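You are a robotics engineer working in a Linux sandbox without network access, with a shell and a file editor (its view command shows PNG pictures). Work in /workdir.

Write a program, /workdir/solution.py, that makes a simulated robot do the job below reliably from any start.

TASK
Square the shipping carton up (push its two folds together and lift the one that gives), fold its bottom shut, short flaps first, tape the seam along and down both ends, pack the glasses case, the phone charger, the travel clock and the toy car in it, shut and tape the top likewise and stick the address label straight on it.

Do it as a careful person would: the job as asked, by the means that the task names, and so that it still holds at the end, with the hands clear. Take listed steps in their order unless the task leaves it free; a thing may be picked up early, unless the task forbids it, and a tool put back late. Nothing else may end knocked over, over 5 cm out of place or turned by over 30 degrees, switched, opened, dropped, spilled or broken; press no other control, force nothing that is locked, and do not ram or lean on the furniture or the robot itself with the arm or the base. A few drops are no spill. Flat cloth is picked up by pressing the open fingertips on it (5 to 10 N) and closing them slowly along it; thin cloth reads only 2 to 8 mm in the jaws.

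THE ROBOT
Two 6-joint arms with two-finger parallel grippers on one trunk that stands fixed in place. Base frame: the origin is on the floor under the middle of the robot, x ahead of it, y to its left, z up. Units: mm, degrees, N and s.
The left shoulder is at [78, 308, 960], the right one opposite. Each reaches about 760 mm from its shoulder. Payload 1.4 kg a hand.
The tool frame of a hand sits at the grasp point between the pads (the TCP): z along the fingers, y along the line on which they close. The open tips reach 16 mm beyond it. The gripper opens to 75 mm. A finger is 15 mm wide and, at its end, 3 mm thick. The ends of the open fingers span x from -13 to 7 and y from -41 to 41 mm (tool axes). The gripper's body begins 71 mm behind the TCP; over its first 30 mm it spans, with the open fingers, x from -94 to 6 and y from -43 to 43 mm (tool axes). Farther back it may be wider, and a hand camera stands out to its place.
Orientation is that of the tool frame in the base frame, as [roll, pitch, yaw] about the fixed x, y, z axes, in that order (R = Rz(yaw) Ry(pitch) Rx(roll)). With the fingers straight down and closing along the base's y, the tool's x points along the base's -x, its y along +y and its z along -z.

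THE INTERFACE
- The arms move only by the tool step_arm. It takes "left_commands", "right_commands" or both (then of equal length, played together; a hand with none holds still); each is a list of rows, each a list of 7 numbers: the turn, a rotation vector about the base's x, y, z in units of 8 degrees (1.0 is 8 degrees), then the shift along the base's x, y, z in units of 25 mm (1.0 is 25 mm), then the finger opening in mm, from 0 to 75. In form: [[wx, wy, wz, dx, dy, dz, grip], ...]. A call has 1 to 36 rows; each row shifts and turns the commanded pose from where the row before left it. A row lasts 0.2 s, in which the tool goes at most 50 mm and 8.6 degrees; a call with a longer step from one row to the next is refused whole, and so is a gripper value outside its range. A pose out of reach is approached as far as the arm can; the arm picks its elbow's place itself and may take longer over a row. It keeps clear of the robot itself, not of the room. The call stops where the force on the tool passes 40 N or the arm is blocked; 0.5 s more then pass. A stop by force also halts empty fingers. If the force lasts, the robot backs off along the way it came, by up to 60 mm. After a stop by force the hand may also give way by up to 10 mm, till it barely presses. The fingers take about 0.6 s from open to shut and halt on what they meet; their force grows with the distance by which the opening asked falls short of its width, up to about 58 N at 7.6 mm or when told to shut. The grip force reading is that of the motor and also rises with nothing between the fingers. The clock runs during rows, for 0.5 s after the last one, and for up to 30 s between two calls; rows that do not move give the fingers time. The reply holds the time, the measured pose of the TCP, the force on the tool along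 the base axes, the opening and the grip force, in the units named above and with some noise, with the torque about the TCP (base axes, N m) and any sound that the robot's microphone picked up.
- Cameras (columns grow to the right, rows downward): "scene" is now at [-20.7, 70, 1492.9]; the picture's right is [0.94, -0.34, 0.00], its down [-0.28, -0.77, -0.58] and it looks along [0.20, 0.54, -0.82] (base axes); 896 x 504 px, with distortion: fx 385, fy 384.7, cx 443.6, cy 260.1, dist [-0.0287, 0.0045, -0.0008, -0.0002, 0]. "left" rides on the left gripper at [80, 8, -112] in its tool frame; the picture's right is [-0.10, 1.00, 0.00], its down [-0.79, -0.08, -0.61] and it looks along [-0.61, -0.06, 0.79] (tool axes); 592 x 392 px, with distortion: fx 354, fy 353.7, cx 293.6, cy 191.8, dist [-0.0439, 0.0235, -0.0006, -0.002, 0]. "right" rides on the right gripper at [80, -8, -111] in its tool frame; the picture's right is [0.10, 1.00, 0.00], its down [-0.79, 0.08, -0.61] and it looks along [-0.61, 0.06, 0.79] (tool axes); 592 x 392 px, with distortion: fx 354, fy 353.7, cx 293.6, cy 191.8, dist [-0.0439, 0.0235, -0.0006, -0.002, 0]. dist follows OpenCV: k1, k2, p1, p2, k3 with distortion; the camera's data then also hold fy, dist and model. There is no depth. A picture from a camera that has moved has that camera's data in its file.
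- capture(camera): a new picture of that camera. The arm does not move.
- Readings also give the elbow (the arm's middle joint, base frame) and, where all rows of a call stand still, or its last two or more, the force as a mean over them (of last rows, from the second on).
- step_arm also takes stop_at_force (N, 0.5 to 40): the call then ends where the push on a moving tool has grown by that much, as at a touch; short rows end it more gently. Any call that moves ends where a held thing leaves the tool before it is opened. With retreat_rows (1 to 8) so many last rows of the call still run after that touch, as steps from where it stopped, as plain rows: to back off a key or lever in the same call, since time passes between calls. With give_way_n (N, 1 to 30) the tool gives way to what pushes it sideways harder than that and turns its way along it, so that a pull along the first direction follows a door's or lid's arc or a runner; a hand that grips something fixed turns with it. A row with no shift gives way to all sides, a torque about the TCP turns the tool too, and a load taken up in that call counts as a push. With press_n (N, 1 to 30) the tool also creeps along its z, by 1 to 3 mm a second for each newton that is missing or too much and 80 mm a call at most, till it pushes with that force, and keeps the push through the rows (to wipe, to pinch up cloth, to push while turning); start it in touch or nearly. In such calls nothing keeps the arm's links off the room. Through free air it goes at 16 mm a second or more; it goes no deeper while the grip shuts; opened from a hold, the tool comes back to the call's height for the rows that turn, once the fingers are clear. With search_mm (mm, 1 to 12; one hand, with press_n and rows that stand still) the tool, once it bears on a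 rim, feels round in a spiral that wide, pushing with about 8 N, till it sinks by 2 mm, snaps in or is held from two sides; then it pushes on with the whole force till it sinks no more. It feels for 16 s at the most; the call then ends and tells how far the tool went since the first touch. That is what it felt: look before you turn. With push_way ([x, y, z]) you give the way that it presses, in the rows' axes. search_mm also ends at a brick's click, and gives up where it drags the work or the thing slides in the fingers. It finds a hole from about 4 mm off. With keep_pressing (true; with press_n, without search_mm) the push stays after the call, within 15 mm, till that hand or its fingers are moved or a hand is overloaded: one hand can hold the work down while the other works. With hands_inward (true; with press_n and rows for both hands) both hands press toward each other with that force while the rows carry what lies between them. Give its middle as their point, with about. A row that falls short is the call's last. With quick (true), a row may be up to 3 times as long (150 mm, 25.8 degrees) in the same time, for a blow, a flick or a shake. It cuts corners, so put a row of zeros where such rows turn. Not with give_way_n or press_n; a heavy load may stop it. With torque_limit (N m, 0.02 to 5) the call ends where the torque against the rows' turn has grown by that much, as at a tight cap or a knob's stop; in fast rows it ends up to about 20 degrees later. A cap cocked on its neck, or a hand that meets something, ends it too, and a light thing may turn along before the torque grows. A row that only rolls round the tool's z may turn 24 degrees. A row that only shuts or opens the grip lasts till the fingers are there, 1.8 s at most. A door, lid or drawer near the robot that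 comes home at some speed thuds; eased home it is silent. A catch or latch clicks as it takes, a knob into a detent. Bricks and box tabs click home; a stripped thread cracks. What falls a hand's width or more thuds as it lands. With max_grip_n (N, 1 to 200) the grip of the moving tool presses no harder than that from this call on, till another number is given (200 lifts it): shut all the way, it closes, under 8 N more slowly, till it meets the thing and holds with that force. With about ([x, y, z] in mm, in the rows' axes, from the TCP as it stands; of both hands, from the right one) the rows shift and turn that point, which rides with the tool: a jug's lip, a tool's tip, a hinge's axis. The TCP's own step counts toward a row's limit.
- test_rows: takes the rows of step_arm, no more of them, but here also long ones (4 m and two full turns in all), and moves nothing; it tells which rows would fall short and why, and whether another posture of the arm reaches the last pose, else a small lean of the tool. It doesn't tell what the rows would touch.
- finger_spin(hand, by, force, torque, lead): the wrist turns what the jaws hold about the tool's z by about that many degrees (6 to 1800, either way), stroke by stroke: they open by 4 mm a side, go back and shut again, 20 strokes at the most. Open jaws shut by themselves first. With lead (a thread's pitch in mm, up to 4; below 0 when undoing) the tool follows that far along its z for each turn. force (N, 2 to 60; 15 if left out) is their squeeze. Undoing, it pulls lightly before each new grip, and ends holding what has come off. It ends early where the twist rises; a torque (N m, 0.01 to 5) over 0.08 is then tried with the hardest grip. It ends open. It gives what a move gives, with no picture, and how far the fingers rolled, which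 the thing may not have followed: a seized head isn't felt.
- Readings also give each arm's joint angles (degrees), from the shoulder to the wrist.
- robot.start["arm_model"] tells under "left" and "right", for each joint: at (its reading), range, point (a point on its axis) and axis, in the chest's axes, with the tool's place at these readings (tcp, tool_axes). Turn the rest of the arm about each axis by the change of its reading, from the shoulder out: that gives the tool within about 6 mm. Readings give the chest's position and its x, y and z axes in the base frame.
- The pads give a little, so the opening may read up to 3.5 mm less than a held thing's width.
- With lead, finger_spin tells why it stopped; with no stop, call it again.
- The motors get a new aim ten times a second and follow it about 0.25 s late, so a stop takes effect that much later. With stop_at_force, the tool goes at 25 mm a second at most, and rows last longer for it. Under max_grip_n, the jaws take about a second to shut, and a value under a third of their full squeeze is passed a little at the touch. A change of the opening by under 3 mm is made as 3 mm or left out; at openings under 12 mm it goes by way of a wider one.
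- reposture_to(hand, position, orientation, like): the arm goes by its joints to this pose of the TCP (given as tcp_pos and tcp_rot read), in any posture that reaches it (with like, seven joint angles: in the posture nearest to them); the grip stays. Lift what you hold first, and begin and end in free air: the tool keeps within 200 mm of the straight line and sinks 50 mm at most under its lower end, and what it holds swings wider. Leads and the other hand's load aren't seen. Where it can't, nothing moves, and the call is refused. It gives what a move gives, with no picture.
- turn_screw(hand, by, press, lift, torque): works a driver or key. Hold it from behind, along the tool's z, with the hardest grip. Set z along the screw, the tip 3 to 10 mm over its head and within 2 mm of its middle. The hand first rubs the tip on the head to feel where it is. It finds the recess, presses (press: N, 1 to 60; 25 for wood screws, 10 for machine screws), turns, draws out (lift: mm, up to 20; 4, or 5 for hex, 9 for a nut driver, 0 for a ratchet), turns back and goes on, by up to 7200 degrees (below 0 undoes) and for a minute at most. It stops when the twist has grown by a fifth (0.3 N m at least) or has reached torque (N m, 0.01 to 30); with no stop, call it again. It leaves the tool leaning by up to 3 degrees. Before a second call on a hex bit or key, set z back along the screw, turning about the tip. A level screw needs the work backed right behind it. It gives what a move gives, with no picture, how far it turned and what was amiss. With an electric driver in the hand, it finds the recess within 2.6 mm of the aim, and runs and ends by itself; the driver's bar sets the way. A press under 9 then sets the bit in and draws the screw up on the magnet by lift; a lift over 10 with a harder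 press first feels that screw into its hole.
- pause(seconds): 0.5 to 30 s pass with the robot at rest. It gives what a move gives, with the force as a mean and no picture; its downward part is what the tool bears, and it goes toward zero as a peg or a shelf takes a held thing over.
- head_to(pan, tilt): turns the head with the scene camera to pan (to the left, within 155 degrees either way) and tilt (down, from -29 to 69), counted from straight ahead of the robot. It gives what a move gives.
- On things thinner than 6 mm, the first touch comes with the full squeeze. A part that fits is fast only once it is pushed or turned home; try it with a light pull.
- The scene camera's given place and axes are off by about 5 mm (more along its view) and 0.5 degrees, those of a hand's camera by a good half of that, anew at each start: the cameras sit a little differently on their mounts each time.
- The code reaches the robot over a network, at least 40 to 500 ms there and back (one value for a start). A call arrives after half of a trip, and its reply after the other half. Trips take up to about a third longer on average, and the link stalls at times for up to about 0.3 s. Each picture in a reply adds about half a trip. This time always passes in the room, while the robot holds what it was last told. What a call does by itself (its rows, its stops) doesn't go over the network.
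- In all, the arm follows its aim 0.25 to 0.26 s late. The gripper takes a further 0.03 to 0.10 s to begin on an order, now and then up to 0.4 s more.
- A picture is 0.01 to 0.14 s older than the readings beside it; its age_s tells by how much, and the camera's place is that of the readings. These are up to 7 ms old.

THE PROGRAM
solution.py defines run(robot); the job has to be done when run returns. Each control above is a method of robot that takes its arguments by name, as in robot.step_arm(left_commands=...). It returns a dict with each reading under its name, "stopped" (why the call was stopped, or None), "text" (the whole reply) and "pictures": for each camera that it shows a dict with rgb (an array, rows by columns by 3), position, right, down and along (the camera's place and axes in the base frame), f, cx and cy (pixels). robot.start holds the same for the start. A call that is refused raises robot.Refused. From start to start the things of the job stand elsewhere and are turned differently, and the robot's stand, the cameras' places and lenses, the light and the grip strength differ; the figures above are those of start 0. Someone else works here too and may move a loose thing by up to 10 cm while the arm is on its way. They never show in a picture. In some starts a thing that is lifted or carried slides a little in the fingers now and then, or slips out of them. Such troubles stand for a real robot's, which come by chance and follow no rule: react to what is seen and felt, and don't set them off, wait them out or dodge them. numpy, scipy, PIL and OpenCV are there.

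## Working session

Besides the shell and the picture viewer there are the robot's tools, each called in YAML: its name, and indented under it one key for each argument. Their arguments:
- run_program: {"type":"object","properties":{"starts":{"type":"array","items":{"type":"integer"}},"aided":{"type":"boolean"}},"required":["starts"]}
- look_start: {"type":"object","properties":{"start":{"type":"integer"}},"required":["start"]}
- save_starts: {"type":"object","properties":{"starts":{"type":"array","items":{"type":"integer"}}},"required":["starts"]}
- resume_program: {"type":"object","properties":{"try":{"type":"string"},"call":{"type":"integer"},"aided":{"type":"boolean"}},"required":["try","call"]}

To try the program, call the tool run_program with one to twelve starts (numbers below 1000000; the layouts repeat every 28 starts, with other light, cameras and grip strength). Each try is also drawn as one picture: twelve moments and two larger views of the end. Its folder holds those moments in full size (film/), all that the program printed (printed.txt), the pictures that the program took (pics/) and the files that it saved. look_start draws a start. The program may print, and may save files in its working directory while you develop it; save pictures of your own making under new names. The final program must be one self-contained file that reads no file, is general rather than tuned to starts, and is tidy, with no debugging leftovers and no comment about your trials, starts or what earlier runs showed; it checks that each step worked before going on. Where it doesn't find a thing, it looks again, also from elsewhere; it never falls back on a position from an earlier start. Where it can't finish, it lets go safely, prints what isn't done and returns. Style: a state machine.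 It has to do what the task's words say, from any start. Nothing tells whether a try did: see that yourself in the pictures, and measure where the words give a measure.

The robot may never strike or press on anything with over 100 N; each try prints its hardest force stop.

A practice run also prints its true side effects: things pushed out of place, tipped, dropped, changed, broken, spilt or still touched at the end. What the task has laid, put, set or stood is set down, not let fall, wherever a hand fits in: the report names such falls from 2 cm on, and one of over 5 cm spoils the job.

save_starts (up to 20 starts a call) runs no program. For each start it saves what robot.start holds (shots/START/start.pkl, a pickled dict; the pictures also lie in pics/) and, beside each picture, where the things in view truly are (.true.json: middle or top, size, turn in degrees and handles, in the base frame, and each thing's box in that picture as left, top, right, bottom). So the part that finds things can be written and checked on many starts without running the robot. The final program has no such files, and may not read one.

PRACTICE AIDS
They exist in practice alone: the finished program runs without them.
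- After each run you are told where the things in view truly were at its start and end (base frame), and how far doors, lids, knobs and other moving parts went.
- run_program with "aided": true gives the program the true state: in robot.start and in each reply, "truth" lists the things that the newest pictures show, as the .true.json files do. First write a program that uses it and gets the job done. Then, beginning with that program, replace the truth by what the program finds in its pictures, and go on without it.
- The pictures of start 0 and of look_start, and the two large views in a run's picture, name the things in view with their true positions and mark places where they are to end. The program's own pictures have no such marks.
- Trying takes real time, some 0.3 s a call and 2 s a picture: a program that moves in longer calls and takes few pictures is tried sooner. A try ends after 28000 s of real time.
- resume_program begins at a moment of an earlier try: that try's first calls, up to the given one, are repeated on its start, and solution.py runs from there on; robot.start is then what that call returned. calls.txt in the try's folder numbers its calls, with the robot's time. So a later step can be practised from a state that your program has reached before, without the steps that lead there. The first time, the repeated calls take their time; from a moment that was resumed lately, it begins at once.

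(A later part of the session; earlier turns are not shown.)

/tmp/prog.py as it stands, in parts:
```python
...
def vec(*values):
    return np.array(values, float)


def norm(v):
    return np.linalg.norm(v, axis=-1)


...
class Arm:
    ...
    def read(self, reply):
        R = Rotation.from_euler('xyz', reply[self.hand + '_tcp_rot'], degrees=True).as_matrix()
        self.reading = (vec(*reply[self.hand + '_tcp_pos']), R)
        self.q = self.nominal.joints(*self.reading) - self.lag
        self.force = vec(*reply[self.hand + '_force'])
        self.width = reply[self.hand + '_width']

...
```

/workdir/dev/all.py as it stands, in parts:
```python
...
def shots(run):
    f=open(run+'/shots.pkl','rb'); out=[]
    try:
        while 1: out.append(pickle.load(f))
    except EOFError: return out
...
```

```bash
cd /workdir && cat src/d_sight.py src/e_things.py
```

```text
# ---------------------------------------------------------------- sight

class View:
    """A picture, its camera's place, and the parts of the robot that hide some of it."""

    def __init__(self, picture, screens):
        self.light = np.log(cv2.GaussianBlur(np.asarray(picture['rgb'], np.float32), (0, 0), 0.7) + 8)
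        self.p = vec(*picture['position'])
        self.R = axes(vec(*picture['along']), vec(*picture['right']))
        self.K = np.array([[picture['f'], 0, picture['cx']], [0, picture.get('fy', picture['f']), picture['cy']],
                           [0, 0, 1]], float)
        self.distortion = vec(*picture.get('dist', [0] * 5))
        self.screens = screens[(screens[:, :3] - self.p) @ self.R[:, 2] > 40 + screens[:, 3]]

    def moved(self, shift, turn):
        """The same view from a camera shifted and turned; what hides things near the camera goes along."""
        view = copy.copy(self)
        view.p, view.R = self.p + shift, turn @ self.R
        view.screens = carried(self.screens - (*self.p, 0), view.p, turn)
        return view

    def project(self, points):
        local = (points - self.p) @ self.R
        depth = np.maximum(local[..., 2], 1)
        x, y = local[..., 0] / depth, local[..., 1] / depth
        square = np.minimum(x * x + y * y, 3)
        k1, k2, p1, p2, k3 = self.distortion
        scale = 1 + square * (k1 + square * (k2 + square * k3)) + 2 * np.clip(p1 * y + p2 * x, -0.1, 0.1)
        return np.stack([self.K[0, 0] * (x * scale + p2 * square) + self.K[0, 2],
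                         self.K[1, 1] * (y * scale + p1 * square) + self.K[1, 2]], axis=-1)

    def shows(self, points, margin=0.03):
        """Which points are in the picture and not behind the robot."""
        pixels, distance = self.project(points), norm(points - self.p)
        centres = self.screens[:, :3] - self.p
        along = np.clip(unit(points - self.p) @ centres.T, 0, distance[..., None])
        aside = dot(centres, centres) - 2 * along * (unit(points - self.p) @ centres.T) + along ** 2
        hidden = (aside < (self.screens[:, 3] + margin * norm(centres)) ** 2).any(axis=-1)
        return ~hidden & (pixels > 3).all(axis=-1) & (pixels < vec(*self.light.shape[1::-1]) - 4).all(axis=-1)

    def hidden(self):
        """A mask of the pixels that the robot may hide."""
        mask = np.zeros(self.light.shape[:2], np.uint8)
        for *centre, radius in self.screens:
            ring = axes(centre - self.p, Y)[:, :2] @ [cos(np.arange(0, 360, 30)), sin(np.arange(0, 360, 30))]
            cv2.fillPoly(mask, [self.project(centre + ring.T * (radius + 0.025 * norm(centre - self.p))).astype(np.int32)], 1)
        return mask > 0


def sample(image, pixels):
    """An image's values at these pixels, with its channels last."""
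    flat = pixels.reshape(-1, pixels.shape[-2], 2).astype(np.float32)
    parts = [cv2.remap(image, flat[k:k + 30000], None, cv2.INTER_LINEAR, borderMode=cv2.BORDER_REPLICATE)
             for k in range(0, len(flat), 30000)]
    return np.concatenate(parts).reshape(pixels.shape[:-1] + (-1,))


def contrast(inside, outside):
    """With one channel, how much higher the inside is; with more, how much it differs."""
    step = inside - outside
    return step[..., 0] if step.shape[-1] == 1 else norm(step)


class Outline:
    """Points on those edges of some blocks that a view shows against something farther off."""

    def __init__(self, view, blocks, spacing, covers=Blocks()):
        index, local, along = blocks.edge_points(spacing)
        points = blocks.world(index, local)
        rays, distance = unit(points - view.p), norm(points - view.p)
        aside = unit(cross(rays, blocks.world(index, local + along) - points))
        one, other = (blocks.depths(view.p, unit(rays + sign * aside / distance[:, None])) - distance
                      for sign in (0.3, -0.3))
        keep = (np.minimum(one, other) > -4) & (np.minimum(one, other) < 12) & (np.maximum(one, other) > 25)
        keep &= covers.depths(view.p, rays) > distance - 2
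        self.index, self.local, self.along = index[keep], local[keep], along[keep]
        self.outward = (aside * np.sign(one - other)[:, None])[keep]

    def points(self, blocks):
        return blocks.world(self.index, self.local)

    def normals(self, view, blocks):
        """The way out of the outline at each point, in the picture."""
        pixels = view.project(self.points(blocks))
        normals = unit(view.project(blocks.world(self.index, self.local + self.along)) - pixels)[:, ::-1] * (1, -1)
        return normals * np.sign(dot(view.project(self.points(blocks) + self.outward) - pixels, normals))[:, None]


def find_edges(cue, pixels, normals, reach):
    """How far along each normal the clearest edge of the cue lies, and how clear it is."""
    steps = np.arange(-reach - 1.5, reach + 1.6, 0.5)
    profile = sample(cue, pixels[:, None] + normals[:, None] * steps[:, None])
    strength = contrast(profile[:, :-4], profile[:, 4:])
    steps = steps[2:-2]
    best = np.clip((strength * (1 - 0.5 * (steps / (reach + 1)) ** 2)).argmax(axis=1), 1, len(steps) - 2)
    before, peak, after = (strength[np.arange(len(best)), best + k] for k in (-1, 0, 1))
    between = np.clip(0.5 * (before - after) / np.minimum(before - 2 * peak + after, -1e-6), -1, 1)
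    return steps[best] + 0.5 * between, peak


def fit_edges(model, cues, spread, reaches, spacing=6.0, covers=Blocks()):
    """The changes to a model that lay its outlines on the cues' edges, and each view's share of points that fit.

    model(changes) gives a view and some blocks for each cue; spread is how large each change may well be.
    """
    changes = np.zeros(len(spread))
    for reach in reaches:
        scene = model(changes)
        outlines = [Outline(view, blocks, spacing, covers) for view, blocks in scene]
        found = []
        for (view, blocks), outline, cue in zip(scene, outlines, cues):
            points, normals = outline.points(blocks), outline.normals(view, blocks)
            found.append((normals, view.shows(points), *find_edges(cue, view.project(points), normals, reach)))
        normals, shown, offsets, strength = map(np.concatenate, zip(*found))
        places = [dot(normals, np.concatenate([view.project(outline.points(blocks))
                                               for (view, blocks), outline in zip(model(changes + nudge), outlines)]))
                  for nudge in np.vstack([0 * spread, np.diag(0.01 * spread)])]
        slopes = (places[1:] - places[0]).T / (0.01 * spread)
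        step, noise = np.zeros(len(spread)), max(0.6, reach / 4)
        for _ in range(6):
            weights = shown * np.clip(2 * strength - 0.6, 0, 1) / (noise ** 2 + (offsets - slopes @ step) ** 2)
            step = np.linalg.solve((slopes.T * weights) @ slopes + np.diag(spread ** -2.0),
                                   (slopes.T * weights) @ offsets - changes / spread ** 2)
        changes = changes + step
    return changes, [(shown & (abs(offsets) < 1.5) & (strength > 0.4)).sum() / max(shown.sum(), 0.25 * len(shown))
                     for _, shown, offsets, strength in found]


def scan(view, cue, thing, radius, yaws, stride=5.0):
    """The place within a radius, and the yaw among those given, at which a thing's outline shows best."""
    ticks = np.arange(-(radius // stride), radius // stride + 1) * stride
    shifts = np.stack(np.meshgrid(ticks, ticks, [0]), axis=-1).reshape(-1, 1, 3)
    open_view = 1 - view.hidden().astype(np.float32)
    best = (-np.inf, thing)
    for yaw in yaws:
        turned = thing.moved(NONE, yaw - thing.yaw)
        blocks = turned.blocks
        outline = Outline(view, blocks, max(7.0, blocks.half.max() / 8))
        points = outline.points(blocks)
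        aside = outline.normals(view, blocks) * (1.2 + 0.6 * stride * view.K[0, 0] / norm(thing.centre - view.p))
        pixels = view.project(points + shifts)
        clear = np.clip(contrast(sample(cue, pixels - aside), sample(cue, pixels + aside)), -0.5, 1.3)
        seen = sample(open_view, pixels)[..., 0]
        scores = dot(np.tanh(clear), seen) / np.maximum(seen.sum(axis=1), 0.75 * len(points))
        if scores.max() > best[0]:
            best = (scores.max(), turned.moved(shifts[scores.argmax(), 0]))
    return best


def evidence(view, cue, blocks):
    """The length of outline that shows where these blocks have it, less the length that does not."""
    outline = Outline(view, blocks, 8.0)
    points = outline.points(blocks)
    strength = find_edges(cue, view.project(points), outline.normals(view, blocks), 1)[1]
    return 8 * dot(np.tanh(strength) - 0.55, view.shows(points))


def blobs(view, cue, height, size, count=4):
    """The places at some height over the table where the cue stands out most over a patch of this size."""
    grid = np.stack(np.meshgrid(np.arange(-100, 1000, 5.0), np.arange(-900, 900, 5.0), [height]), axis=-1)[:, :, 0]
    pixels = view.project(grid)
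    inside = (pixels > 0).all(axis=-1) & (pixels < view.light.shape[1::-1]).all(axis=-1)
    plan = sample(cue, pixels)[..., 0]
    plan = (cv2.GaussianBlur(plan, (0, 0), size / 20) - cv2.GaussianBlur(plan, (0, 0), size / 9)) * inside
    peaks = plan * (plan == cv2.dilate(plan, np.ones((9, 9))))
    return grid.reshape(-1, 3)[np.argsort(-peaks, axis=None)[:count]]


class Eyes:
    """The three cameras, with the faults of their mounts."""

    def __init__(self, robot, body):
        self.robot, self.body = robot, body
        self.faults = {camera: np.zeros(6) for camera in ('scene', *HANDS)}

    def raw(self, camera):
        """A view placed as the robot reads it, with the posture of the arm that carries the camera."""
        picture = self.robot.capture(camera=camera)['pictures'][camera]
        arms = self.body.arms
        screens = [arm.nominal.balls(arm.q, arm.width) if hand == camera else arm.balls(arm.q)
                   for hand, arm in arms.items()]
        view = View(picture, np.vstack(screens))
        return (view, arms[camera].reading, arms[camera].q) if camera in arms else (view,)

    @staticmethod
    def corrected(faults, chain, view, reading=None, q=None):
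        """A raw view, placed where its camera truly was."""
        shift, turn = NONE, np.eye(3)
        if reading:
            p, R = chain.pose(q)
            turn = R @ reading[1].T
            shift = p + turn @ (view.p - reading[0]) - view.p
        view = view.moved(shift, turn)
        view.p, view.R = view.p + view.R @ faults[:3], view.R @ from_rotvec(faults[3:])
        return view

    def view(self, camera='scene'):
        chain = self.body.arms[camera].chain if camera in HANDS else None
        return self.corrected(self.faults[camera], chain, *self.raw(camera))

    def calibrate(self, shots, thing):
        """Find the faults of arms and cameras from raw views of one thing; tell where it is and how each view fits."""
        arm_spread = [1, 0.4, 0.4, 1.3, 1.8, 2.2, 4, 3, 3, 0.6, 0.5, 2.5, 2.5, 3, 0.25, 0.25, 0.2]
        spread = vec(*arm_spread, *arm_spread, 5, 5, 8, 0.5, 0.5, 0.5, 15, 15, 3)

        def unpack(changes):
            chains = {hand: Chain(hand, changes[k:k + 11]) for hand, k in zip(HANDS, (0, 17))}
            faults = {'left': changes[11:17], 'right': changes[28:34], 'scene': changes[34:40]}
            return chains, faults, thing.moved(vec(*changes[40:42], 0), changes[42])

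        def model(changes):
            chains, faults, placed = unpack(changes)
            blocks = placed.blocks
            return [(self.corrected(faults[camera], chains.get(camera), *shot), blocks) for camera, shot in shots]

        cues = [brownness(shot[0]) for _, shot in shots]
        changes, shares = fit_edges(model, cues, spread, (50, 35, 20, 10, 5, 3, 3), spacing=8)
        chains, self.faults, placed = unpack(changes)
        for hand, arm in self.body.arms.items():
            q = arm.joints(arm.aim)
            arm.chain = chains[hand]
            arm.aim = arm.posture(q)
        return placed, shares


# Cues: images in which a thing stands out from its surroundings by about 1.

def brownness(view):
    return (view.light[..., 0] - view.light[..., 2]) / 0.3


def red_tint(view):
    tint = view.light[..., 0] - view.light[..., 1]
    return tint - np.median(tint)


def redness(view):
    return np.clip(red_tint(view) - 0.25, 0, 0.5) / 0.35


def leather(view):
    tint = cv2.GaussianBlur(red_tint(view), (0, 0), 1)
    near_red = cv2.dilate((tint > 0.6).astype(np.float32), np.ones((7, 7)))
    return np.clip(tint, 0, 0.3) / 0.2 * (1 - near_red)


def tealness(view):
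    return np.clip(-red_tint(view), 0, 0.5) / 0.3


def whiteness(view):
    return view.light.min(axis=2) / 0.25


def darkness(view):
    return -view.light[..., 0] / 0.6


def colour(view):
    return view.light / 0.25


def cardboard(view):
    return np.dstack([1.4 * brownness(view), view.light[..., 1] / 0.4])
# ---------------------------------------------------------------- the things

LENGTH, WIDTH, BOARD, FLAP, SLOT = 220.0, 150.0, 3.7, 76.0, 6.0
LONG_HINGE, SHORT_HINGE = 50.7, 46.8             # from the middle of the walls
LEAFLET_LEAN = 33.0

SHAPES = {
    'table': Blocks(upright((0, 0, -1), (1200, 820, 2))),
    'leaflet': Blocks((rot(X, -LEAFLET_LEAN) @ Z * 148.5, rot(X, -LEAFLET_LEAN), (210, 1, 148.5))),
    'tray': Blocks(upright((0, 0, 13), (240, 200, 2))),
    'feeder': Blocks(upright((0, 10, 37), (120, 100, 74))),
    'label': Blocks(upright((0, 0, 74.5), (76, 114, 1))),
    'gun': Blocks(upright((-90, -17, 29), (125, 20, 30)),
                  *(upright((35, 8, 29), (108, 21.5, 50), yaw) for yaw in np.arange(0, 180, 22.5))),
    'case': rounded((0, 0, 22), vec(145, 54, 36), 9),
    'charger': Blocks(upright((0, 0, 31), (30, 42, 2))),
    'clock': rounded((0, 0, 32), vec(56, 28, 56), 5),
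    'car': Blocks(upright((0, 0, 20), (30, 76, 16)), upright((0, 0, 34), (28, 34, 14))),
}
# What is in the arms' way, where that is more; nothing is known of the room on either side of the table.
BULK = {
    'table': Blocks(upright((-700, -200, 0), (200, 1600, 2000)), upright((700, -200, 0), (200, 1600, 2000))),
    'tray': Blocks(upright((0, 0, 7), (240, 200, 14))),
    'gun': SHAPES['gun'] + Blocks(upright((115, -30, 29), (82, 70, 58)), upright((35, -5, 29), (130, 90, 58))),
    'charger': Blocks(upright((0, 0, 18), (30, 42, 28))),
}
CUES = {'carton': brownness, 'table': colour, 'leaflet': whiteness, 'tray': colour, 'feeder': darkness,
        'label': whiteness, 'gun': brownness, 'case': leather, 'charger': whiteness, 'clock': tealness, 'car': redness}


@dataclass
class Thing:
    """A rigid thing on the table."""
    name: str
    centre: np.ndarray
    yaw: float = 0.0

    @cached_property
    def R(self):
        return rot(Z, self.yaw)

    @property
    def blocks(self):
        return SHAPES[self.name].placed(self.centre, self.R)

    @property
    def bulk(self):
        return BULK[self.name].placed(self.centre, self.R) if self.name in BULK else self.blocks

    def point(self, *local):
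        return self.centre + self.R @ local

    def moved(self, shift, turn=0.0):
        return replace(self, centre=self.centre + shift, yaw=self.yaw + turn)


@dataclass
class Flap:
    """The hinge of a flap: its middle, the ways along it, into the carton and up the open flap, and its length."""
    hinge: np.ndarray
    along: np.ndarray
    inward: np.ndarray
    up: np.ndarray
    length: float

    def radial(self, angle):
        return self.up * cos(angle) + self.inward * sin(angle)

    def normal(self, angle):
        """The way that the flap's outer face looks."""
        return self.radial(angle - 90)

    def point(self, angle, radius, off=0.0, along=0.0):
        return self.hinge + self.radial(angle) * radius + self.normal(angle) * off + self.along * along

    def block(self, angle):
        return (self.point(angle, FLAP / 2), np.transpose([self.along, self.normal(angle), self.radial(angle)]),
                (self.length / 2, BOARD / 2, FLAP / 2))


@dataclass
class Carton(Thing):
    """The carton. Its centre is the spot of the table under its middle, and its x runs along its length.

    Its walls make the angle corner with each other. Its sides count from the end at +x to the left;
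    upper and lower hold their flaps' angles. A lying carton's upper flaps point to its -y.
    """
    lying: bool = True
    corner: float = 2.0
    upper: tuple = (0, 0, 0, 0)
    lower: tuple = (0, 0, 0, 0)

    @cached_property
    def frame(self):
        """The middle of the walls, and axes with z toward the upper flaps."""
        if self.lying:
            return self.centre + Z * (BOARD + WIDTH / 2 * sin(self.corner)), self.R @ rot(X, 90)
        return self.centre + Z * (LONG_HINGE + (BOARD / 2 if any(self.lower) else FLAP)), self.R

    def flap(self, side, end=1):
        middle, R = self.frame
        length, width = R[:, 0] * LENGTH, R @ heading(self.corner) * WIDTH
        out, along = ((length, width), (width, -length), (-length, -width), (-width, length))[side]
        inward, up = cross(R[:, 2], unit(along)), R[:, 2] * end
        hinge = middle + out / 2 - inward * BOARD / 2 + up * (LONG_HINGE if side % 2 else SHORT_HINGE)
        return Flap(hinge, unit(along), inward, up, norm(along) - SLOT)

    @cached_property
    def blocks(self):
        blocks = []
        for side in range(4):
            upper, lower = self.flap(side), self.flap(side, -1)
            blocks += [upper.block(self.upper[side]), lower.block(self.lower[side]),
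                       ((upper.hinge + lower.hinge) / 2, np.transpose([upper.along, upper.inward, upper.up]),
                        ((upper.length + SLOT) / 2, BOARD / 2, norm(upper.hinge - lower.hinge) / 2))]
        return Blocks(*blocks)

    @property
    def slack(self):
        """Whether the walls are up, but free to swing out of square."""
        return self.corner > 10 and not any(self.lower) and max(self.upper) < 60

    def with_flap(self, side, angle):
        return replace(self, upper=(*self.upper[:side], angle, *self.upper[side + 1:]))

    def end_for_end(self):
        """The same standing carton, with its sides counted from the other end."""
        upper, lower = (angles[2:] + angles[:2] for angles in (self.upper, self.lower))
        return replace(self, yaw=self.yaw + (180 if self.yaw < -50 else -180), upper=upper, lower=lower)

    def tipped(self):
        """The carton after a quarter turn that takes its top to its +y."""
        if self.lying:
            return replace(self, lying=False)
        upper, lower = (tuple(angles[side] for side in (0, 3, 2, 1)) for angles in (self.lower, self.upper))
        return replace(self, lying=True, upper=upper, lower=lower, corner=180 - self.corner)

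    def on_way(self, goal, share, lift):
        """The carton in the hands, part of the way to a goal; to one a quarter turn on, it rolls over an edge."""
        middle = self.frame[0] + (goal.frame[0] - self.frame[0]) * share
        turn = rot(Z, (goal.yaw - self.yaw) * share)
        held = replace(self, corner=self.corner + (goal.corner - self.corner) * share)
        if goal.lying != self.lying:
            first, last = self.frame[0] - self.centre, goal.frame[0] - goal.centre
            edge, last_edge = self.centre + self.R[:, 1] * last[2], goal.centre - goal.R[:, 1] * first[2]
            turn = turn @ rot(self.R[:, 0], -90 * share)
            middle = edge + (last_edge - edge) * min(1, 2 * share) + turn @ (self.frame[0] - edge)
        held.frame = (middle + Z * lift, turn @ self.frame[1])
        return held


def on_table(point):
    return vec(point[0], point[1], TABLE_TOP)


def refine(view, thing, cue, reaches=(5, 3, 2), covers=Blocks()):
    """A thing's exact place, from a near guess, and the share of its outline that shows there."""
    def placed(changes):
        return thing.moved(vec(*changes[:2], 0), changes[2])

    spacing = max(3.0, thing.blocks.half.max() / 30)
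    changes, shares = fit_edges(lambda changes: [(view, placed(changes).blocks)], [cue], vec(15, 15, 8),
                                reaches, spacing, covers)
    return placed(changes), shares[0]


def search(view, thing, cue, seeds, radius, yaws, stride=5.0):
    """The best match of a thing near any of the seeds, with its score."""
    score, found = max((scan(view, cue, replace(thing, centre=on_table(seed)), radius, yaws, stride)
                        for seed in seeds), key=lambda match: match[0])
    return score, refine(view, found, cue, (stride + 1, 3, 2))[0]


def match_carton(view, guess, radius, turn):
    """The carton's place and shape near a guess, and the share of its outline that shows there."""
    cue = cardboard(view)
    sprung = [10 < angle < 89.5 for angle in guess.upper]

    def fitted(carton, flaps, reaches):
        def changed(by):
            shaped = replace(carton, corner=carton.corner + by[3], upper=tuple(carton.upper + by[4:]))
            return shaped.moved(vec(*by[:2], 0), by[2])

        spread = vec(15, 15, 8, 10 if carton.slack else 0.001, *(0.001 + flaps * vec(*sprung)))
        changes, shares = fit_edges(lambda by: [(view, changed(by).blocks)], [cue], spread, reaches)
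        return changed(changes), shares[0]

    corners = range(18, 125, 14) if guess.slack else [guess.corner]
    matches = sorted((scan(view, cue, replace(guess, corner=corner), radius, guess.yaw + np.arange(-turn, turn + 1, 6), 9)
                      for corner in corners if abs(corner - guess.corner) < 2.5 * turn), key=lambda match: -match[0])
    carton = max((fitted(match, 0, (8, 5, 3)) for _, match in matches[:3]), key=lambda fit: fit[1])[0]
    for side in (3, 1, 0, 2):
        if sprung[side]:
            carton = max((carton.with_flap(side, angle) for angle in range(-6, 90, 4)),
                         key=lambda other: evidence(view, cue, other.blocks))
    return fitted(carton, 2, (3, 2, 2))


def survey(view):
    """All things on the table as one view shows them, each with the score of its match."""
    found = {}

    def find(thing, seeds, radius, yaws, stride):
        found[thing.name] = search(view, thing, CUES[thing.name](view), seeds, radius, yaws, stride)
        return found[thing.name][1]

    carton = find(Carton('carton', NONE), blobs(view, brownness(view), 750, 300), 48, range(0, 180, 4), 8)
    find(Thing('gun', NONE), blobs(view, redness(view), 790, 110, 3), 56, range(0, 360, 8), 8)
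    clock = find(Thing('clock', NONE), blobs(view, tealness(view), 780, 50, 3), 15, range(0, 180, 8), 3)
    case = find(Thing('case', NONE), [clock.centre], 160, range(0, 180, 6), 5)
    find(Thing('car', NONE), [clock.centre], 160, range(0, 180, 8), 4)
    tray = find(Thing('tray', NONE), [(clock.centre + case.centre) / 2], 45, range(0, 180, 2), 3)
    find(Thing('charger', NONE), [tray.centre], 110, range(0, 180, 10), 4)
    print_closed = cv2.morphologyEx(whiteness(view), cv2.MORPH_CLOSE, np.ones((5, 5)))
    label = find(Thing('label', NONE), blobs(view, print_closed, 815, 80, 12), 20, range(0, 180, 5), 4)
    find(Thing('feeder', NONE), [label.centre], 36, [label.yaw, label.yaw - 180], 4)
    leaflet = find(Thing('leaflet', NONE), [carton.centre + X * 200], 320, range(-150, -30, 3), 8)
    find(Thing('table', NONE), [leaflet.centre], 120, leaflet.yaw + np.arange(-15, 15), 6)
    found['carton'] = found['carton'][0], min((carton, carton.moved(NONE, -180)), key=lambda c: slot_light(view, c))
    return found


def slot_light(view, carton):
    """How light a view is where a flat carton has its two dark slots."""
    slots = [carton.flap(1, end).point(0, radius, BOARD / 2, LENGTH / 2 + aside)
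             for end in (1, -1) for radius in range(10, 70, 5) for aside in range(-6, 7)]
    return sample(whiteness(view), view.project(np.array(slots))).reshape(-1, 13).min(axis=1).mean()


def prong_lines(view, charger):
    """How clearly fine lines show where a charger has its prongs."""
    patch = np.array([[charger.point(x, y, 18) for x in range(-10, 11)] for y in range(26, 36, 2)])
    return abs(np.diff(sample(view.light, view.project(patch))[..., 1].mean(axis=0), 2)).mean()
```

```bash
cd /workdir && cat dev/hooks.py dev/build.py dev/mock.py dev/mock_eyes.py dev/all.py dev/L dev/film.py dev/pics.py dev/ed.py; ls runs | tail -30
```

```text
# appended to the sources in development builds: logging, saving and resuming
import pickle,time,traceback,os
np.set_printoptions(precision=1,suppress=True,linewidth=220)
class Dev: truth=None; log=None; n=0; t=0; T={}; job=None; shots=None; tn={}
def say(*a):
    if Dev.log is None: Dev.log=open('log.txt','w')
    print(*[('%.1f'%x if isinstance(x,float) else x) for x in a],file=Dev.log,flush=True)
class Spy:
    def __init__(s,robot): s.r=robot; s.start=robot.start; s.Refused=robot.Refused
    def __getattr__(s,name):
        def call(**k):
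            Dev.n+=1; r=getattr(s.r,name)(**k); Dev.t=r.get('time_s',Dev.t); Dev.truth=r.get('truth')
            for t in r.get('truth') or []: n=t['name'].replace('shipping carton','C'); Dev.T[n]=t; Dev.tn[n]=Dev.n
            odd=[l[:260] for l in r['text'].split('\n') if l and not l.startswith(('taken','time_s','chest','head p','left joints allow','right joints allow')+tuple(h+'_'+k for h in HANDS for k in ('tcp','force:','wrist','width','gripper_f','joint','elbow','mean')))]
            if odd: say('  >>',Dev.n,*odd)
            if name=='capture':
                Dev.shots=Dev.shots or open('shots.pkl','wb'); c=k['camera']
                pickle.dump((Dev.n,c,r['pictures'][c],freeze(),r.get('truth')),Dev.shots); Dev.shots.flush()
            return r
        return call
def freeze():
    j=Dev.job; return dict(arms=j.body.arms,eyes={k:v for k,v in j.eyes.__dict__.items() if k not in('robot','body')},job={k:v for k,v in j.__dict__.items() if k not in('robot','body','eyes')})
def thaw(j,d):
    for h in HANDS: j.body.arms[h].__dict__.update(d['arms'][h].__dict__)
    j.eyes.__dict__.update(d['eyes']); j.__dict__.update(d['job'])
def truth():
    T={n:t for n,t in Dev.T.items() if Dev.tn[n]==Dev.n}
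    return ' '.join('%s=%.0f'%(''.join('k' if w=='back' else w[0] for w in n.split()[1:]),t['now']) for n,t in sorted(T.items()) if 'now' in t and abs(t['now'])>2.5 and abs(t['now']-90.5)>1.5 and n not in('C back wall','C left wall'))+(' C=%d,%d,%d/%d/%d'%(*T['C']['centre'],T['C']['yaw'],T['C']['tilt']) if 'C' in T else '')+''.join(' %s=%s'%(n,{k:v for k,v in t.items() if k not in('name','box','handles')}) for n,t in T.items() if 'tape' in n and 'gun' not in n)+gun_error(T)+''.join(' %s=%d,%d,%d/%d/%d'%(n.split()[1],*t['centre'],t['yaw'],t['tilt']) for n,t in T.items() if n in('glasses case','phone charger','travel clock','toy car','address label') and Dev.state in('pack','stick_label','smooth_label') and moved(n,t))
def moved(n,t,last={}):
    m=norm(last.get(n,NONE)-t['centre'])>1; last[n]=vec(*t['centre']); return m
def gun_error(T):
    a=Dev.job.body.left; t=T.get('red tape gun')
    if not t or a.load.weight!=5.4: return ''
    h=a.here(-GUN_HOLD@GUN_AXES); return ' G%s'%((t['centre']-h.point-(h.R@GUN_AXES.T)[:,2]*29)).round()
_move=Body.move
def move(self,left=None,right=None,**k):
    st=[f.name for f in traceback.extract_stack()[-7:-1] if f.name!='move']; P=[[p] if isinstance(p,Aim) else list(p or []) for p in (left,right)]; left,right=P
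    if max(map(len,P))>1 and 'travel' not in st and any(n in st for n in FILM):
        for i in range(max(map(len,P))):
            r=move(self,*[p and p[min(i,len(p)-1)] for p in P],**k)
            if r: break
        return r
    r=_move(self,left,right,**k)
    if 'travel' not in st and 'settle' not in st:
        say('%d %s'%(Dev.n,[n for n in st if n not in('go','reach')][-1][:4]),*['%s %d,%d,%d p%.0f w%.0f'%(a.hand[0],*a.miss().round(),norm(a.aim.push),a.width) for a,p in zip(self.arms.values(),(left,right)) if p],truth())
        if FILM and any(n in st for n in FILM): [self.robot.capture(camera=c) for c in ('scene','right','left') if c=='scene' or c in FILM]
    return r
Body.move=move
_corr=Arm.correct; _settle=Body.settle
def corr(a): Dev.sl.append('%s%.1f'%(a.hand[0],norm(a.miss()))); _corr(a)
def settle(b,*h,**k):
    Dev.sl=[]; _settle(b,*h,**k); print(Dev.n,Dev.state,*Dev.sl,'=',*['%.1f'%norm(b.arms[x].miss()) for x in h],file=open('settle.txt','a'))
Arm.correct=corr; Body.settle=settle; Dev.state=''
def tell(c): return '(%.0f %.0f %.1f) %s c%.0f %s'%(*c.centre[:2],c.yaw,'LS'[not c.lying],c.corner,np.round(c.upper).astype(int))
_match=match_carton
def match_carton(view,g,*a):
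    c,sh=_match(view,g,*a); e=''
    if Dev.tn.get('C')==Dev.n: k=1 if any(c.lower) else 3; e='err %s %.1f'%(((c.flap(k).hinge+c.flap(k,-1).hinge)/2-Dev.T['C']['centre']).round(),c.yaw-Dev.T['C']['yaw'])
    say('  seen',Dev.n,tell(g),'->',tell(c),'%.2f'%sh,e,truth().split(' C=')[0]); return c,sh
_search=search
def search(view,t,*a,**k):
    sc,f=_search(view,t,*a,**k)
    if Dev.n>50: say('  found',Dev.n,t.name,'%.2f'%sc,(f.centre-t.centre)[:2],'%.0f'%(f.yaw-t.yaw))
    return sc,f
def brief(ch): return ' '.join('%s %.0f/%.0f %s'%(h[0],c.room,c.merit,c.numbers.round().astype(int)) for h,c in ch.items())
def spy(cls,name,show):
    f=getattr(cls,name)
    def g(*a,**k): r=f(*a,**k); say('  '+name,show(r)); return r
    setattr(cls,name,g)
spy(Job,'plan',brief); spy(Body,'feel',lambda r:[round(float(v.sum()),1) for v in r.values()])
def register():
    import sys,types
    m=sys.modules.setdefault('prog',types.ModuleType('prog'))
    for c in (Chain,Arm,Aim,Load,Thing,Carton,Blocks,View,Flap): c.__module__='prog'; setattr(m,c.__name__,c)
register()
def run(robot):
    robot=Spy(robot)
    if 'left_tcp_pos' not in robot.start: robot.start=robot.pause(seconds=0.5)
    job=Dev.job=Job(robot); state=job.look_round
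    if RESUME:
        n,name,d=pickle.load(open(RESUME,'rb')); thaw(job,d); state=getattr(job,FIRST or name); Dev.n+=n; exec(SET)
    while state and state.__name__ not in STOP:
        Dev.state=state.__name__; pickle.dump((Dev.n,state.__name__,freeze()),open('s%04d_%s.pkl'%(Dev.n,state.__name__),'wb')); say('==',state.__name__,Dev.n,'t',Dev.t,'cpu',time.process_time())
        try: state=job.step(state) if hasattr(job,'step') and not STRICT else state()
        except Exception as e: say(traceback.format_exc()[-700:] if not isinstance(e,Setback) else 'SETBACK %s'%e); print('failed in',state.__name__,e); return
    name=state.__name__ if state else 'end'; pickle.dump((Dev.n,name,freeze()),open('s%04d_%s.pkl'%(Dev.n,name),'wb')); say('== stop',name,Dev.n,Dev.t)
    try: 'extra' in globals() and extra(job)
    except Exception as e: say(traceback.format_exc()[-700:]); print('extra failed',e)
# build.py final | build.py [STOP=a,b] [FILM=a,b] [RESUME=runs/x/sNNNN_state.pkl] [FIRST=state] [STRICT=0] [X=dev/extra.py]
import sys,glob
src='\n\n'.join(open(f).read() for f in sorted(glob.glob('/workdir/src/*.py')))
src=src.replace('\n\n\n    # ---','\n\n    # ---')
if sys.argv[1:]!=['final']:
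    o=dict(a.split('=',1) for a in sys.argv[1:])
    src+='\nSTOP=%r; FILM=%r; RESUME=%r; FIRST=%r; STRICT=%s\n'%(o.get('STOP','').split(','),[f for f in o.get('FILM','').split(',') if f],o.get('RESUME') and '/workdir/'+glob.glob(o['RESUME'])[0],o.get('FIRST'),o.get('STRICT','1'))
    src+='SET=%r\n'%o.get('SET','')+open('/workdir/dev/hooks.py').read()+(open(o['X']).read() if 'X' in o else '')
compile(src,'solution.py','exec'); open('/workdir/solution.py','w').write(src)
# dry run of solution.py from a layout, on a robot that simply follows its rows: mock.py layouts [first state]
import sys,pickle,os,glob,time,traceback
exec(compile(open('/workdir/solution.py').read(),'solution.py','exec'))
class Mock:
    class Refused(Exception): pass
    def __init__(s): s.start=pickle.load(open('/workdir/shots/27/start.pkl','rb')); s.S=dict(s.start,text='',stopped=None); s.t=0
    def step_arm(s,**k):
        for h in HANDS:
            rows=k.get(h+'_commands')
            if rows is None: continue
            assert 1<=len(rows)<=36; n=len(rows)
            for r in rows: assert len(r)==7 and 0<=r[6]<=75 and norm(vec(*r[3:6]))*25<=50 and norm(vec(*r[:3]))*8<=8.6,r
            a=Dev.job.body.arms[h]; q=a.joints(a.aim); p,R=a.nominal.pose(q+a.lag)
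            if joint_room(q)<0: print('  !! joint limit',h,q,[f.name for f in traceback.extract_stack()[1:-3]])
            s.S[h+'_tcp_pos']=p; s.S[h+'_tcp_rot']=Rotation.from_matrix(R).as_euler('xyz',degrees=True); s.S[h+'_width']=max(r[6],22 if 'gun' in Dev.state else list(GOODS.values())[min(3,len(Dev.job.packed))].width*(r[6]<1) if Dev.state=='pack' else 0)
        s.t+=n*.2+.8; return dict(s.S)
    def capture(s,camera): return {'text':'','pictures':{camera:s.start['pictures'][camera]}}
    def __getattr__(s,n): return lambda **k: dict(s.S)
exec(open('/workdir/dev/mock_eyes.py').read())
Dev.state=''; Dev.log=open('/tmp/mock.log','w')
for n in ([int(f[-6:-4]) for f in sorted(glob.glob('/workdir/runs/layout*.pkl'))] if sys.argv[1]=='all' else map(int,sys.argv[1].split(','))):
    j=Dev.job=Job(Mock()); j.things={k:(Carton if k=='carton' else Thing)(k,*t) for k,t in pickle.load(open('/workdir/runs/layout%02d.pkl'%n,'rb')).items()}
    j.park(); state=j.square_up; out=Dev.out=[]; t=time.time(); say('#### layout',n)
    try:
        while state and state.__name__ not in STOP and len(out)<150: out.append('|'+''.join(w[0] for w in state.__name__.split('_'))); say('==',state.__name__); Dev.state=state.__name__; pickle.dump(freeze(),open('/tmp/mock_%d_%s.pkl'%(n,state.__name__),'wb')); state=state()
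    except Exception as e: out.append('SETBACK %s %s'%(e,[f.name for f in traceback.extract_tb(e.__traceback__)][1:]))
    print(n,' '.join(out),'sim %.0f cpu %.0f'%(j.robot.t,time.time()-t),flush=True)
match_carton=lambda view,c,*a:(c,1)
_plan=Job.plan; _shift=Job.shift_carton
def _p(self,*a,**k): r=_plan(self,*a,**k); Dev.out.append('%.0f'%least(r)); return r
def _s(self,g): Dev.out.append('>(%.0f %.0f %.0f)'%(*g.centre[:2],g.yaw)); return _shift(self,g)
Job.plan=_p; Job.shift_carton=_s
_fr=find_route
def find_route(a,b,f,cl):
    r=_fr(a,b,f,cl)
    if r: return r
    else:
        print('  NOWAY',*['%s %.0f@%d'%(q.round(),c.min(),c.argmin()) for q,c in zip((a,b),cl(np.array([a,b])))],*[x.q.round() for x in Dev.job.body.arms.values()])
search=lambda view,t,*a:(1,t)
# the program's sources in one namespace
import glob,sys,pickle,json,time
open('/tmp/prog.py','w').write('\n\n'.join(open(f).read() for f in sorted(glob.glob('/workdir/src/*.py')))+'\nSTOP=FILM=[];RESUME=None;TRUTH=0\n'+open('/workdir/dev/hooks.py').read())
exec(compile(open('/tmp/prog.py').read(),'/tmp/prog.py','exec')); Dev.log=sys.stdout
def shots(run):
    f=open(run+'/shots.pkl','rb'); out=[]
    try:
        while 1: out.append(pickle.load(f))
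    except EOFError: return out
class Fake:
    class Refused(Exception): pass
    start=pickle.load(open('/workdir/shots/27/start.pkl','rb'))
    def capture(s,camera): return {'pictures':{camera:s.pic}}
def job_at(d,pic=None):
    j=Dev.job=Job(Fake()); thaw(j,copy.deepcopy(d)); j.robot.pic=pic; return j
def job_of(pattern): return job_at(pickle.load(open(sorted(glob.glob('/workdir/runs/'+pattern))[-1],'rb'))[2])
np.set_printoptions(precision=1,suppress=True,linewidth=200)
def draw(im,view,blocks,col=(0,255,0),k=1,sp=4):
    o=Outline(view,blocks,sp); P=o.points(blocks)
    for (x,y),s in zip((view.project(P)+.5)*k-.5,view.shows(P)):
        if abs(x)<1e4 and abs(y)<1e4: cv2.circle(im,(round(x),round(y)),0,col if s else (255,0,255),-1)
def big(rgb,k=1): return cv2.resize(np.ascontiguousarray(rgb[...,::-1]),None,fx=k,fy=k,interpolation=cv2.INTER_CUBIC)
def tile(ims,cols,out='/tmp/m.png'):
    ims=list(ims)
    while len(ims)%cols: ims.append(ims[0]*0)
    cv2.imwrite(out,np.vstack([np.hstack(ims[i:i+cols]) for i in range(0,len(ims),cols)]))
TRUE={'tray':'lost property tray','feeder':'label feeder','label':'address label','gun':'red tape gun','case':'glasses case','charger':'phone charger','clock':'travel clock','car':'toy car'}

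def layouts(pat='05[12]_*'):
    for run in sorted(glob.glob('/workdir/runs/'+pat),key=lambda r:int(r.split('start')[1])):
        s=int(run.split('start')[1]); f='/workdir/runs/layout%02d.pkl'%s
        if not os.path.exists(f):
            S=shots(run); j=job_at(S[-1][3]); T={t['name']:t for e in S[::-1] for t in e[4]}
            for n,t in TRUE.items():
                if t in T: j.things[n]=Thing(n,on_table(T[t]['centre']),T[t]['yaw'])
            pickle.dump({n:(t.centre,t.yaw) for n,t in j.things.items()},open(f,'wb'))
    for f in sorted(glob.glob('/workdir/runs/layout*.pkl')):
        j=Dev.job=Job(Fake()); j.things={n:(Carton if n=='carton' else Thing)(n,*t) for n,t in pickle.load(open(f,'rb')).items()}
        for a in j.body.arms.values(): a.q=PARKED.copy(); a.forget()
        yield int(f[-6:-4]),j
def brief(ch): return ' '.join('%s %.0f/%.0f %s'%(h[0],c.room,c.merit,c.numbers.round().astype(int)) for h,c in ch.items())
def where(c): return '(%.0f %.0f %.0f)'%(*c.centre[:2],c.yaw)
def why(j,ch,ob):
    out=[]
    for h,c in ch.items():
        arm=j.body.arms[h]; L=[]
        for k,a in enumerate(c.aims):
            q=arm.joints(a); b=arm.balls(q,a.grip,c.ways.load)
            for n,v in (('lo',(q-Q_LOW)*(3,3,.9,3,3,3)),('hi',(Q_HIGH-q)*3),('near',a.near.gaps(b[:len(LEEWAY)])+LEEWAY),('tab',TABLE.gaps(b[:len(LEEWAY)])+LEEWAY),('ob',ob.gaps(b)))+((('arm',gaps_between(b,ch[OTHER[h]].balls[k])-6),) if len(ch)>1 else ()):
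                L.append((v.min(),n,v.argmin(),k))
        L.sort(); seen=[]
        for v,n,i,k in L:
            if n not in [s[1] for s in seen] and v<25 and len(seen)<3: seen.append((v,n,i,k))
        out.append('%s%s '%(h[0],c.numbers.round().astype(int))+' '.join('%.0f:%s%d@%d'%s for s in seen))
    return ' | '.join(out)
#!/bin/bash
cat $(ls -d /workdir/runs/[0-9]*${1:+start$1}/ | tail -1)log.txt | cut -c1-${2:-170}
# film.py run first last [size] [scale] [camera]: crops round the carton of the pictures that a run took
exec(open('/workdir/dev/all.py').read())
run=sorted(glob.glob('/workdir/runs/'+sys.argv[1]))[-1]; a,b=map(int,sys.argv[2:4]); o=sys.argv[4:]
size=int(o[0]) if o else 130; k=float(o[1]) if o[1:] else 1.2; cam=o[2] if o[2:] else 'scene'; ims=[]; at=None
for e in shots(run):
    if a<=e[0]<=b and e[1] in cam:
        if e[1]=='scene':
            j=job_at(e[3],e[2]); at=at if at is not None else j.eyes.view().project(j.things['carton'].frame[0]).astype(int); x,y=at
            im=big(np.pad(e[2]['rgb'],((size,size),(size,size),(0,0)))[y+size//8:y+2*size-size//8,x:x+2*size],k)
        else: im=big(e[2]['rgb'],k)
        cv2.putText(im,str(e[0]),(3,14),0,.5,(0,255,255)); ims.append(im)
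tile(ims,min(len(ims),1300//ims[0].shape[1]))
# pics.py run scale cols call:x0,y0,x1,y1 ... : pictures that a run took, cropped
exec(open('/workdir/dev/all.py').read())
S={e[0]:e for e in shots(sorted(glob.glob('/workdir/runs/'+sys.argv[1]))[-1])}; ims=[]; W=int(sys.argv[2])
for a in sys.argv[4:]:
    n,*c=map(int,a.replace(':',',').split(',')); im=S[n][2]['rgb']
    if c: im=im[c[1]:c[1]+c[2]*2//3,c[0]:c[0]+c[2]]
    im=cv2.resize(big(im),(W,W*2//3),interpolation=cv2.INTER_CUBIC); cv2.putText(im,str(n),(3,14),0,.5,(0,255,255)); ims.append(im)
tile(ims,int(sys.argv[3]))
import glob
def sub(f,*pairs):
    f=f if '/' in f else glob.glob('/workdir/src/*%s*.py'%f)[0]; s=open(f).read()
    for a,b in zip(pairs[::2],pairs[1::2]):
        assert s.count(a)==1,(f,a,s.count(a)); s=s.replace(a,b)
    open(f,'w').write(s)
def put(f,text,after=None):
    """replace (or add) each def/class in text, at its indentation"""
    import re
    f=f if '/' in f else glob.glob('/workdir/src/*%s*.py'%f)[0]; L=open(f).read().rstrip('\n').split('\n')
    N=text.strip('\n').split('\n'); ind=len(N[0])-len(N[0].lstrip())
    def spans(L):
        out={}
        for i,l in enumerate(L):
            m=re.match(' {%d}(def|class) (\\w+)'%ind,l)
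            if m:
                a=i
                while a and L[a-1].strip().startswith('@'): a-=1
                b=i+1
                while b<len(L) and (not L[b].strip() or len(L[b])-len(L[b].lstrip())>ind): b+=1
                while not L[b-1].strip(): b-=1
                out.setdefault(m[2],[]).append((a,b))
        return out
    for name,((a,b),) in spans(N).items():
        S=spans(L)
        if name in S: assert len(S[name])==1,name; (c,d),=S[name]; L[c:d]=N[a:b]
        else: d=S[after][-1][1] if after else len(L); L[d:d]=['']*(1 if ind else 2)+N[a:b]
        after=name
    open(f,'w').write('\n'.join(L)+'\n')
058_start27
059_start27
060_start27
061_start27
062_start27
063_start27
064_start27
065_start27
066_start27
067_start27
068_start27
069_start27
070_start27
071_start27
072_start27
073_start27
layout01.pkl
layout02.pkl
layout03.pkl
layout04.pkl
layout05.pkl
layout06.pkl
layout07.pkl
layout08.pkl
layout09.pkl
layout10.pkl
layout11.pkl
layout12.pkl
layout13.pkl
layout27.pkl
```

```bash
cd /workdir && dev/L; ls runs/073_start27 runs/073_start27/film; cat runs/073_start27/settle.txt; cat dev/x1.py
```

```text
== stick_label 768 t 0 cpu 0.6
  plan r 25/24 [  3   3 263 227]
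  found 771 label 0.84 [ 3.3 -1.2] -0
  plan r 14/12 [31 12  0] l 25/24 [ 16 -38 217]
774 stic r 1,-1,2 p0 w30  label=514,-417,815/-96/0
778 set_ r 0,0,7 p0 w0  label=515,-417,821/-96/6
781 stic r 0,1,2 p0 w0  label=496,-417,895/-96/27
787 stic r 0,-1,0 p0 w0  label=429,-36,891/-148/31
790 stic r 1,0,7 p0 w0  label=430,-35,874/-148/31
793 stic r 0,1,8 p0 w0  label=435,-38,857/-148/12
800 stic l 0,0,0 p0 w0  C=545,-28,792/-61/90
803 stic l -1,1,0 p8 w0  label=434,-38,856/-149/14
806 stic r 0,-1,5 p0 w14  label=433,-37,851/-150/6
809 stic r 2,2,8 p0 w14  C=545,-28,792/-61/90 label=433,-37,847/-150/6
812 stic l 0,1,-4 p0 w0  C=545,-28,792/-61/90 label=433,-37,845/-150/0
SETBACK the arm has no free way
runs/073_start27:
calls.txt
film
film.png
log.txt
pics
printed.txt
s0768_stick_label.pkl
settle.txt
shots.pkl
solution.py

runs/073_start27/film:
00_1255s.png
01_1324s.png
02_1471s.png
03_1471s.png
04_1491s.png
05_1498s.png
06_1510s.png
07_1512s.png
08_1525s.png
09_1527s.png
10_1533s.png
11_1534s.png
770 stick_label r2.9 = 1.3
773 stick_label r3.7 = 1.3
777 stick_label r3.0 = 0.8
786 stick_label r5.3 r7.1 = 1.1
799 stick_label l5.7 l2.1 l2.5 = 1.7
def astride(c,wall,g,pitch):
    f=c.flap(wall); v=c.R[:,1]; ahead=v*cos(pitch)-Z*sin(pitch); z=ahead*cos(g)+f.inward*sin(g); R=axes(z,-Z*cos(pitch)-v*sin(pitch))
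    s=np.sign(dot(R[...,1],-f.inward)); spot=c.frame[0]-f.inward*113.7-v*(78.7-75*sin(g)+14)+Z*10
    return [Aim(spot-f.inward*off,R,TIP+Y*37.5*np.reshape(s,np.shape(g)),f.inward*F,75) for off,F in ((25,0),(3,0),(0,10))]
def variants(job,c):
    for g in (45,30,60):
        ch=plan(job.body,job.obstacles('carton'),{h:Ways(partial(astride,c(),w),(g,g,g),(0,10,40)) for h,w in zip(HANDS,(2,0))}); say('---',brief(ch))
        if least(ch)>3: yield {h:k.aims for h,k in ch.items()}
def extra(job):
    b=job.body
    for P in variants(job,lambda:job.things['carton']):
        job.approach(**{h:p[0] for h,p in P.items()})
        b.go(step=8,**{h:p[1:] for h,p in P.items()}); job.robot.capture(camera='scene')
        b.go(step=8,**{h:b.arms[h].aim.by(Z*30) for h in P}); job.robot.capture(camera='scene')
        b.go(rest=8,**{h:b.arms[h].aim for h in P})
        b.go(step=8,**{h:[b.arms[h].aim.by(-Z*29),p[1],p[0]] for h,p in P.items()}); job.find_carton()
```

View /workdir/start0/pics/000_scene.png

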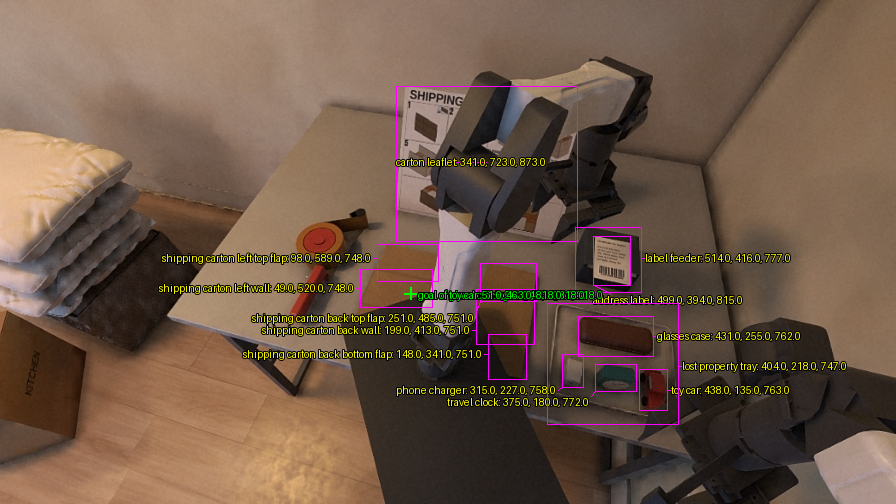

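```bash
cd /workdir && cat > /tmp/a.py <<'E'
exec(open('/workdir/dev/all.py').read())
for run in sorted(glob.glob('/workdir/runs/05[1-7]_*')):
    try: S=shots(run)
    except Exception as e: print(run,e); continue
    first={}; mv={}
    for e in S:
        for t in e[4] or []:
            n=t['name']
            if n not in first: first[n]=vec(*t['centre'])
            d=norm(first[n]-t['centre'])
            if d>4 and n not in mv and 'flap' not in n and 'wall' not in n: mv[n]=(e[0],round(d))
    print(run.split('/')[-1],len(S),S[-1][0],mv)
E
python /tmp/a.py; cat runs/052_start1/calls.txt | head -5; cat runs/073_start27/printed.txt
```

```text
1 1.3 s head_to
2 7.0 s step_arm
3 7.4 s capture
4 12.3 s step_arm
5 12.6 s capture
failed in stick_label the arm has no free wayTraceback (most recent call last):
  File "/tmp/a.py", line 9, in <module>
    if n not in first: first[n]=vec(*t['centre'])
                                     ~^^^^^^^^^^
KeyError: 'centre'
```

View /workdir/runs/073_start27/film.png

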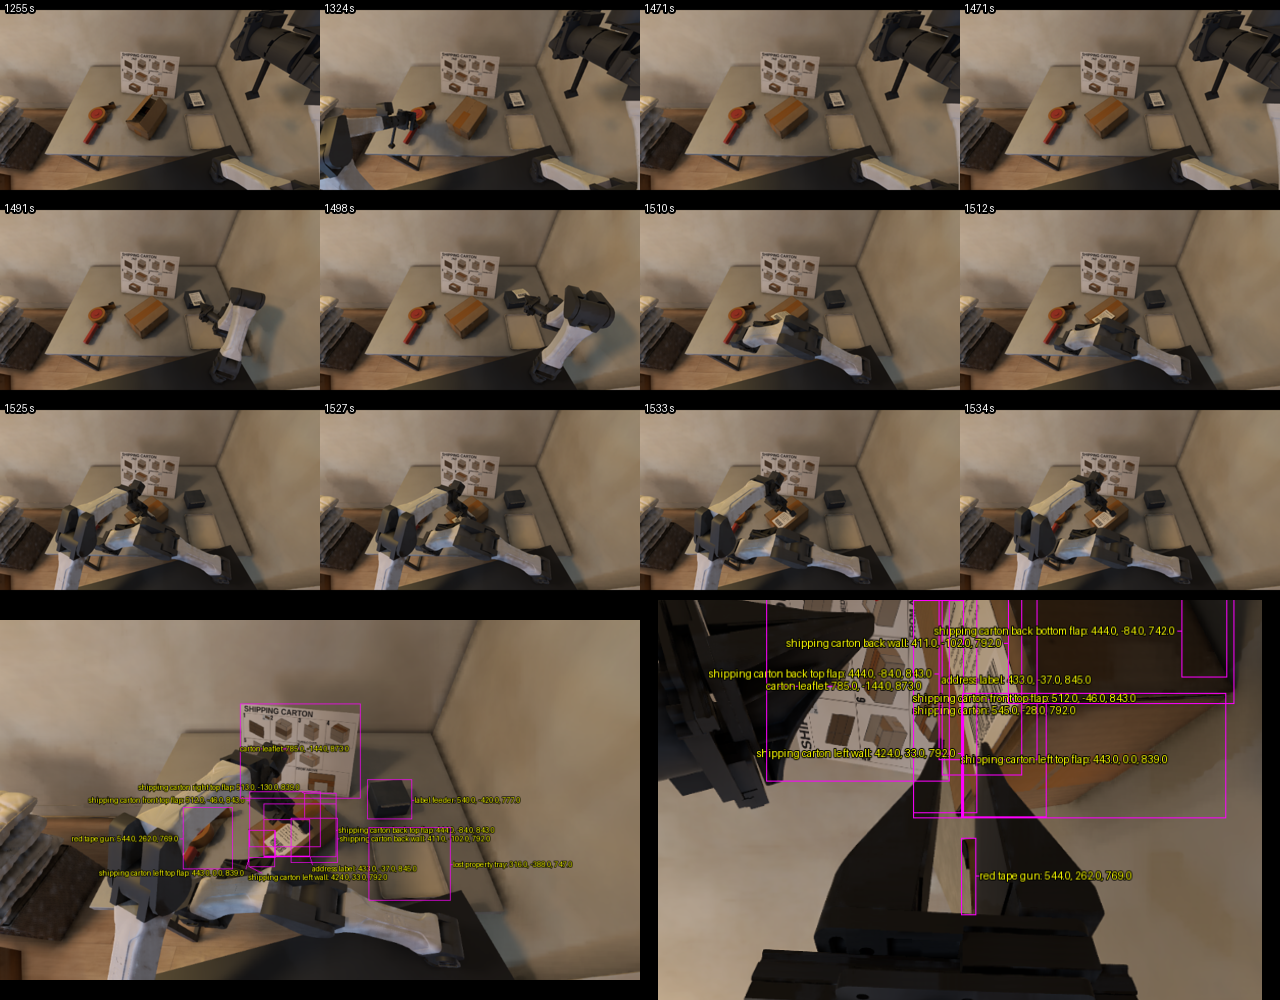

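```bash
cd /workdir && sed -i "s/            n=t\['name'\]/            n=t['name']\n            if 'centre' not in t: continue/" /tmp/a.py && python /tmp/a.py
```

```text
051_start13 20 42 {}
051_start27 20 42 {}
052_start1 26 54 {}
052_start10 26 54 {}
052_start11 26 54 {}
052_start12 26 54 {}
052_start2 26 54 {}
052_start3 26 54 {}
052_start4 24 50 {}
052_start5 26 54 {}
052_start6 26 54 {}
052_start7 26 54 {}
052_start8 26 54 {}
052_start9 26 54 {}
053_start2 51 146 {'shipping carton': (77, 4)}
053_start27 53 139 {'shipping carton': (105, 58), 'red tape gun': (129, 6)}
053_start8 51 143 {'shipping carton': (106, 12)}
054_start2 143 451 {'shipping carton': (124, 8)}
055_start2 10 151 {'shipping carton': (123, 7)}
056_start2 5 127 {}
057_start27 15 180 {'shipping carton': (127, 28), 'red tape gun': (138, 41)}
```

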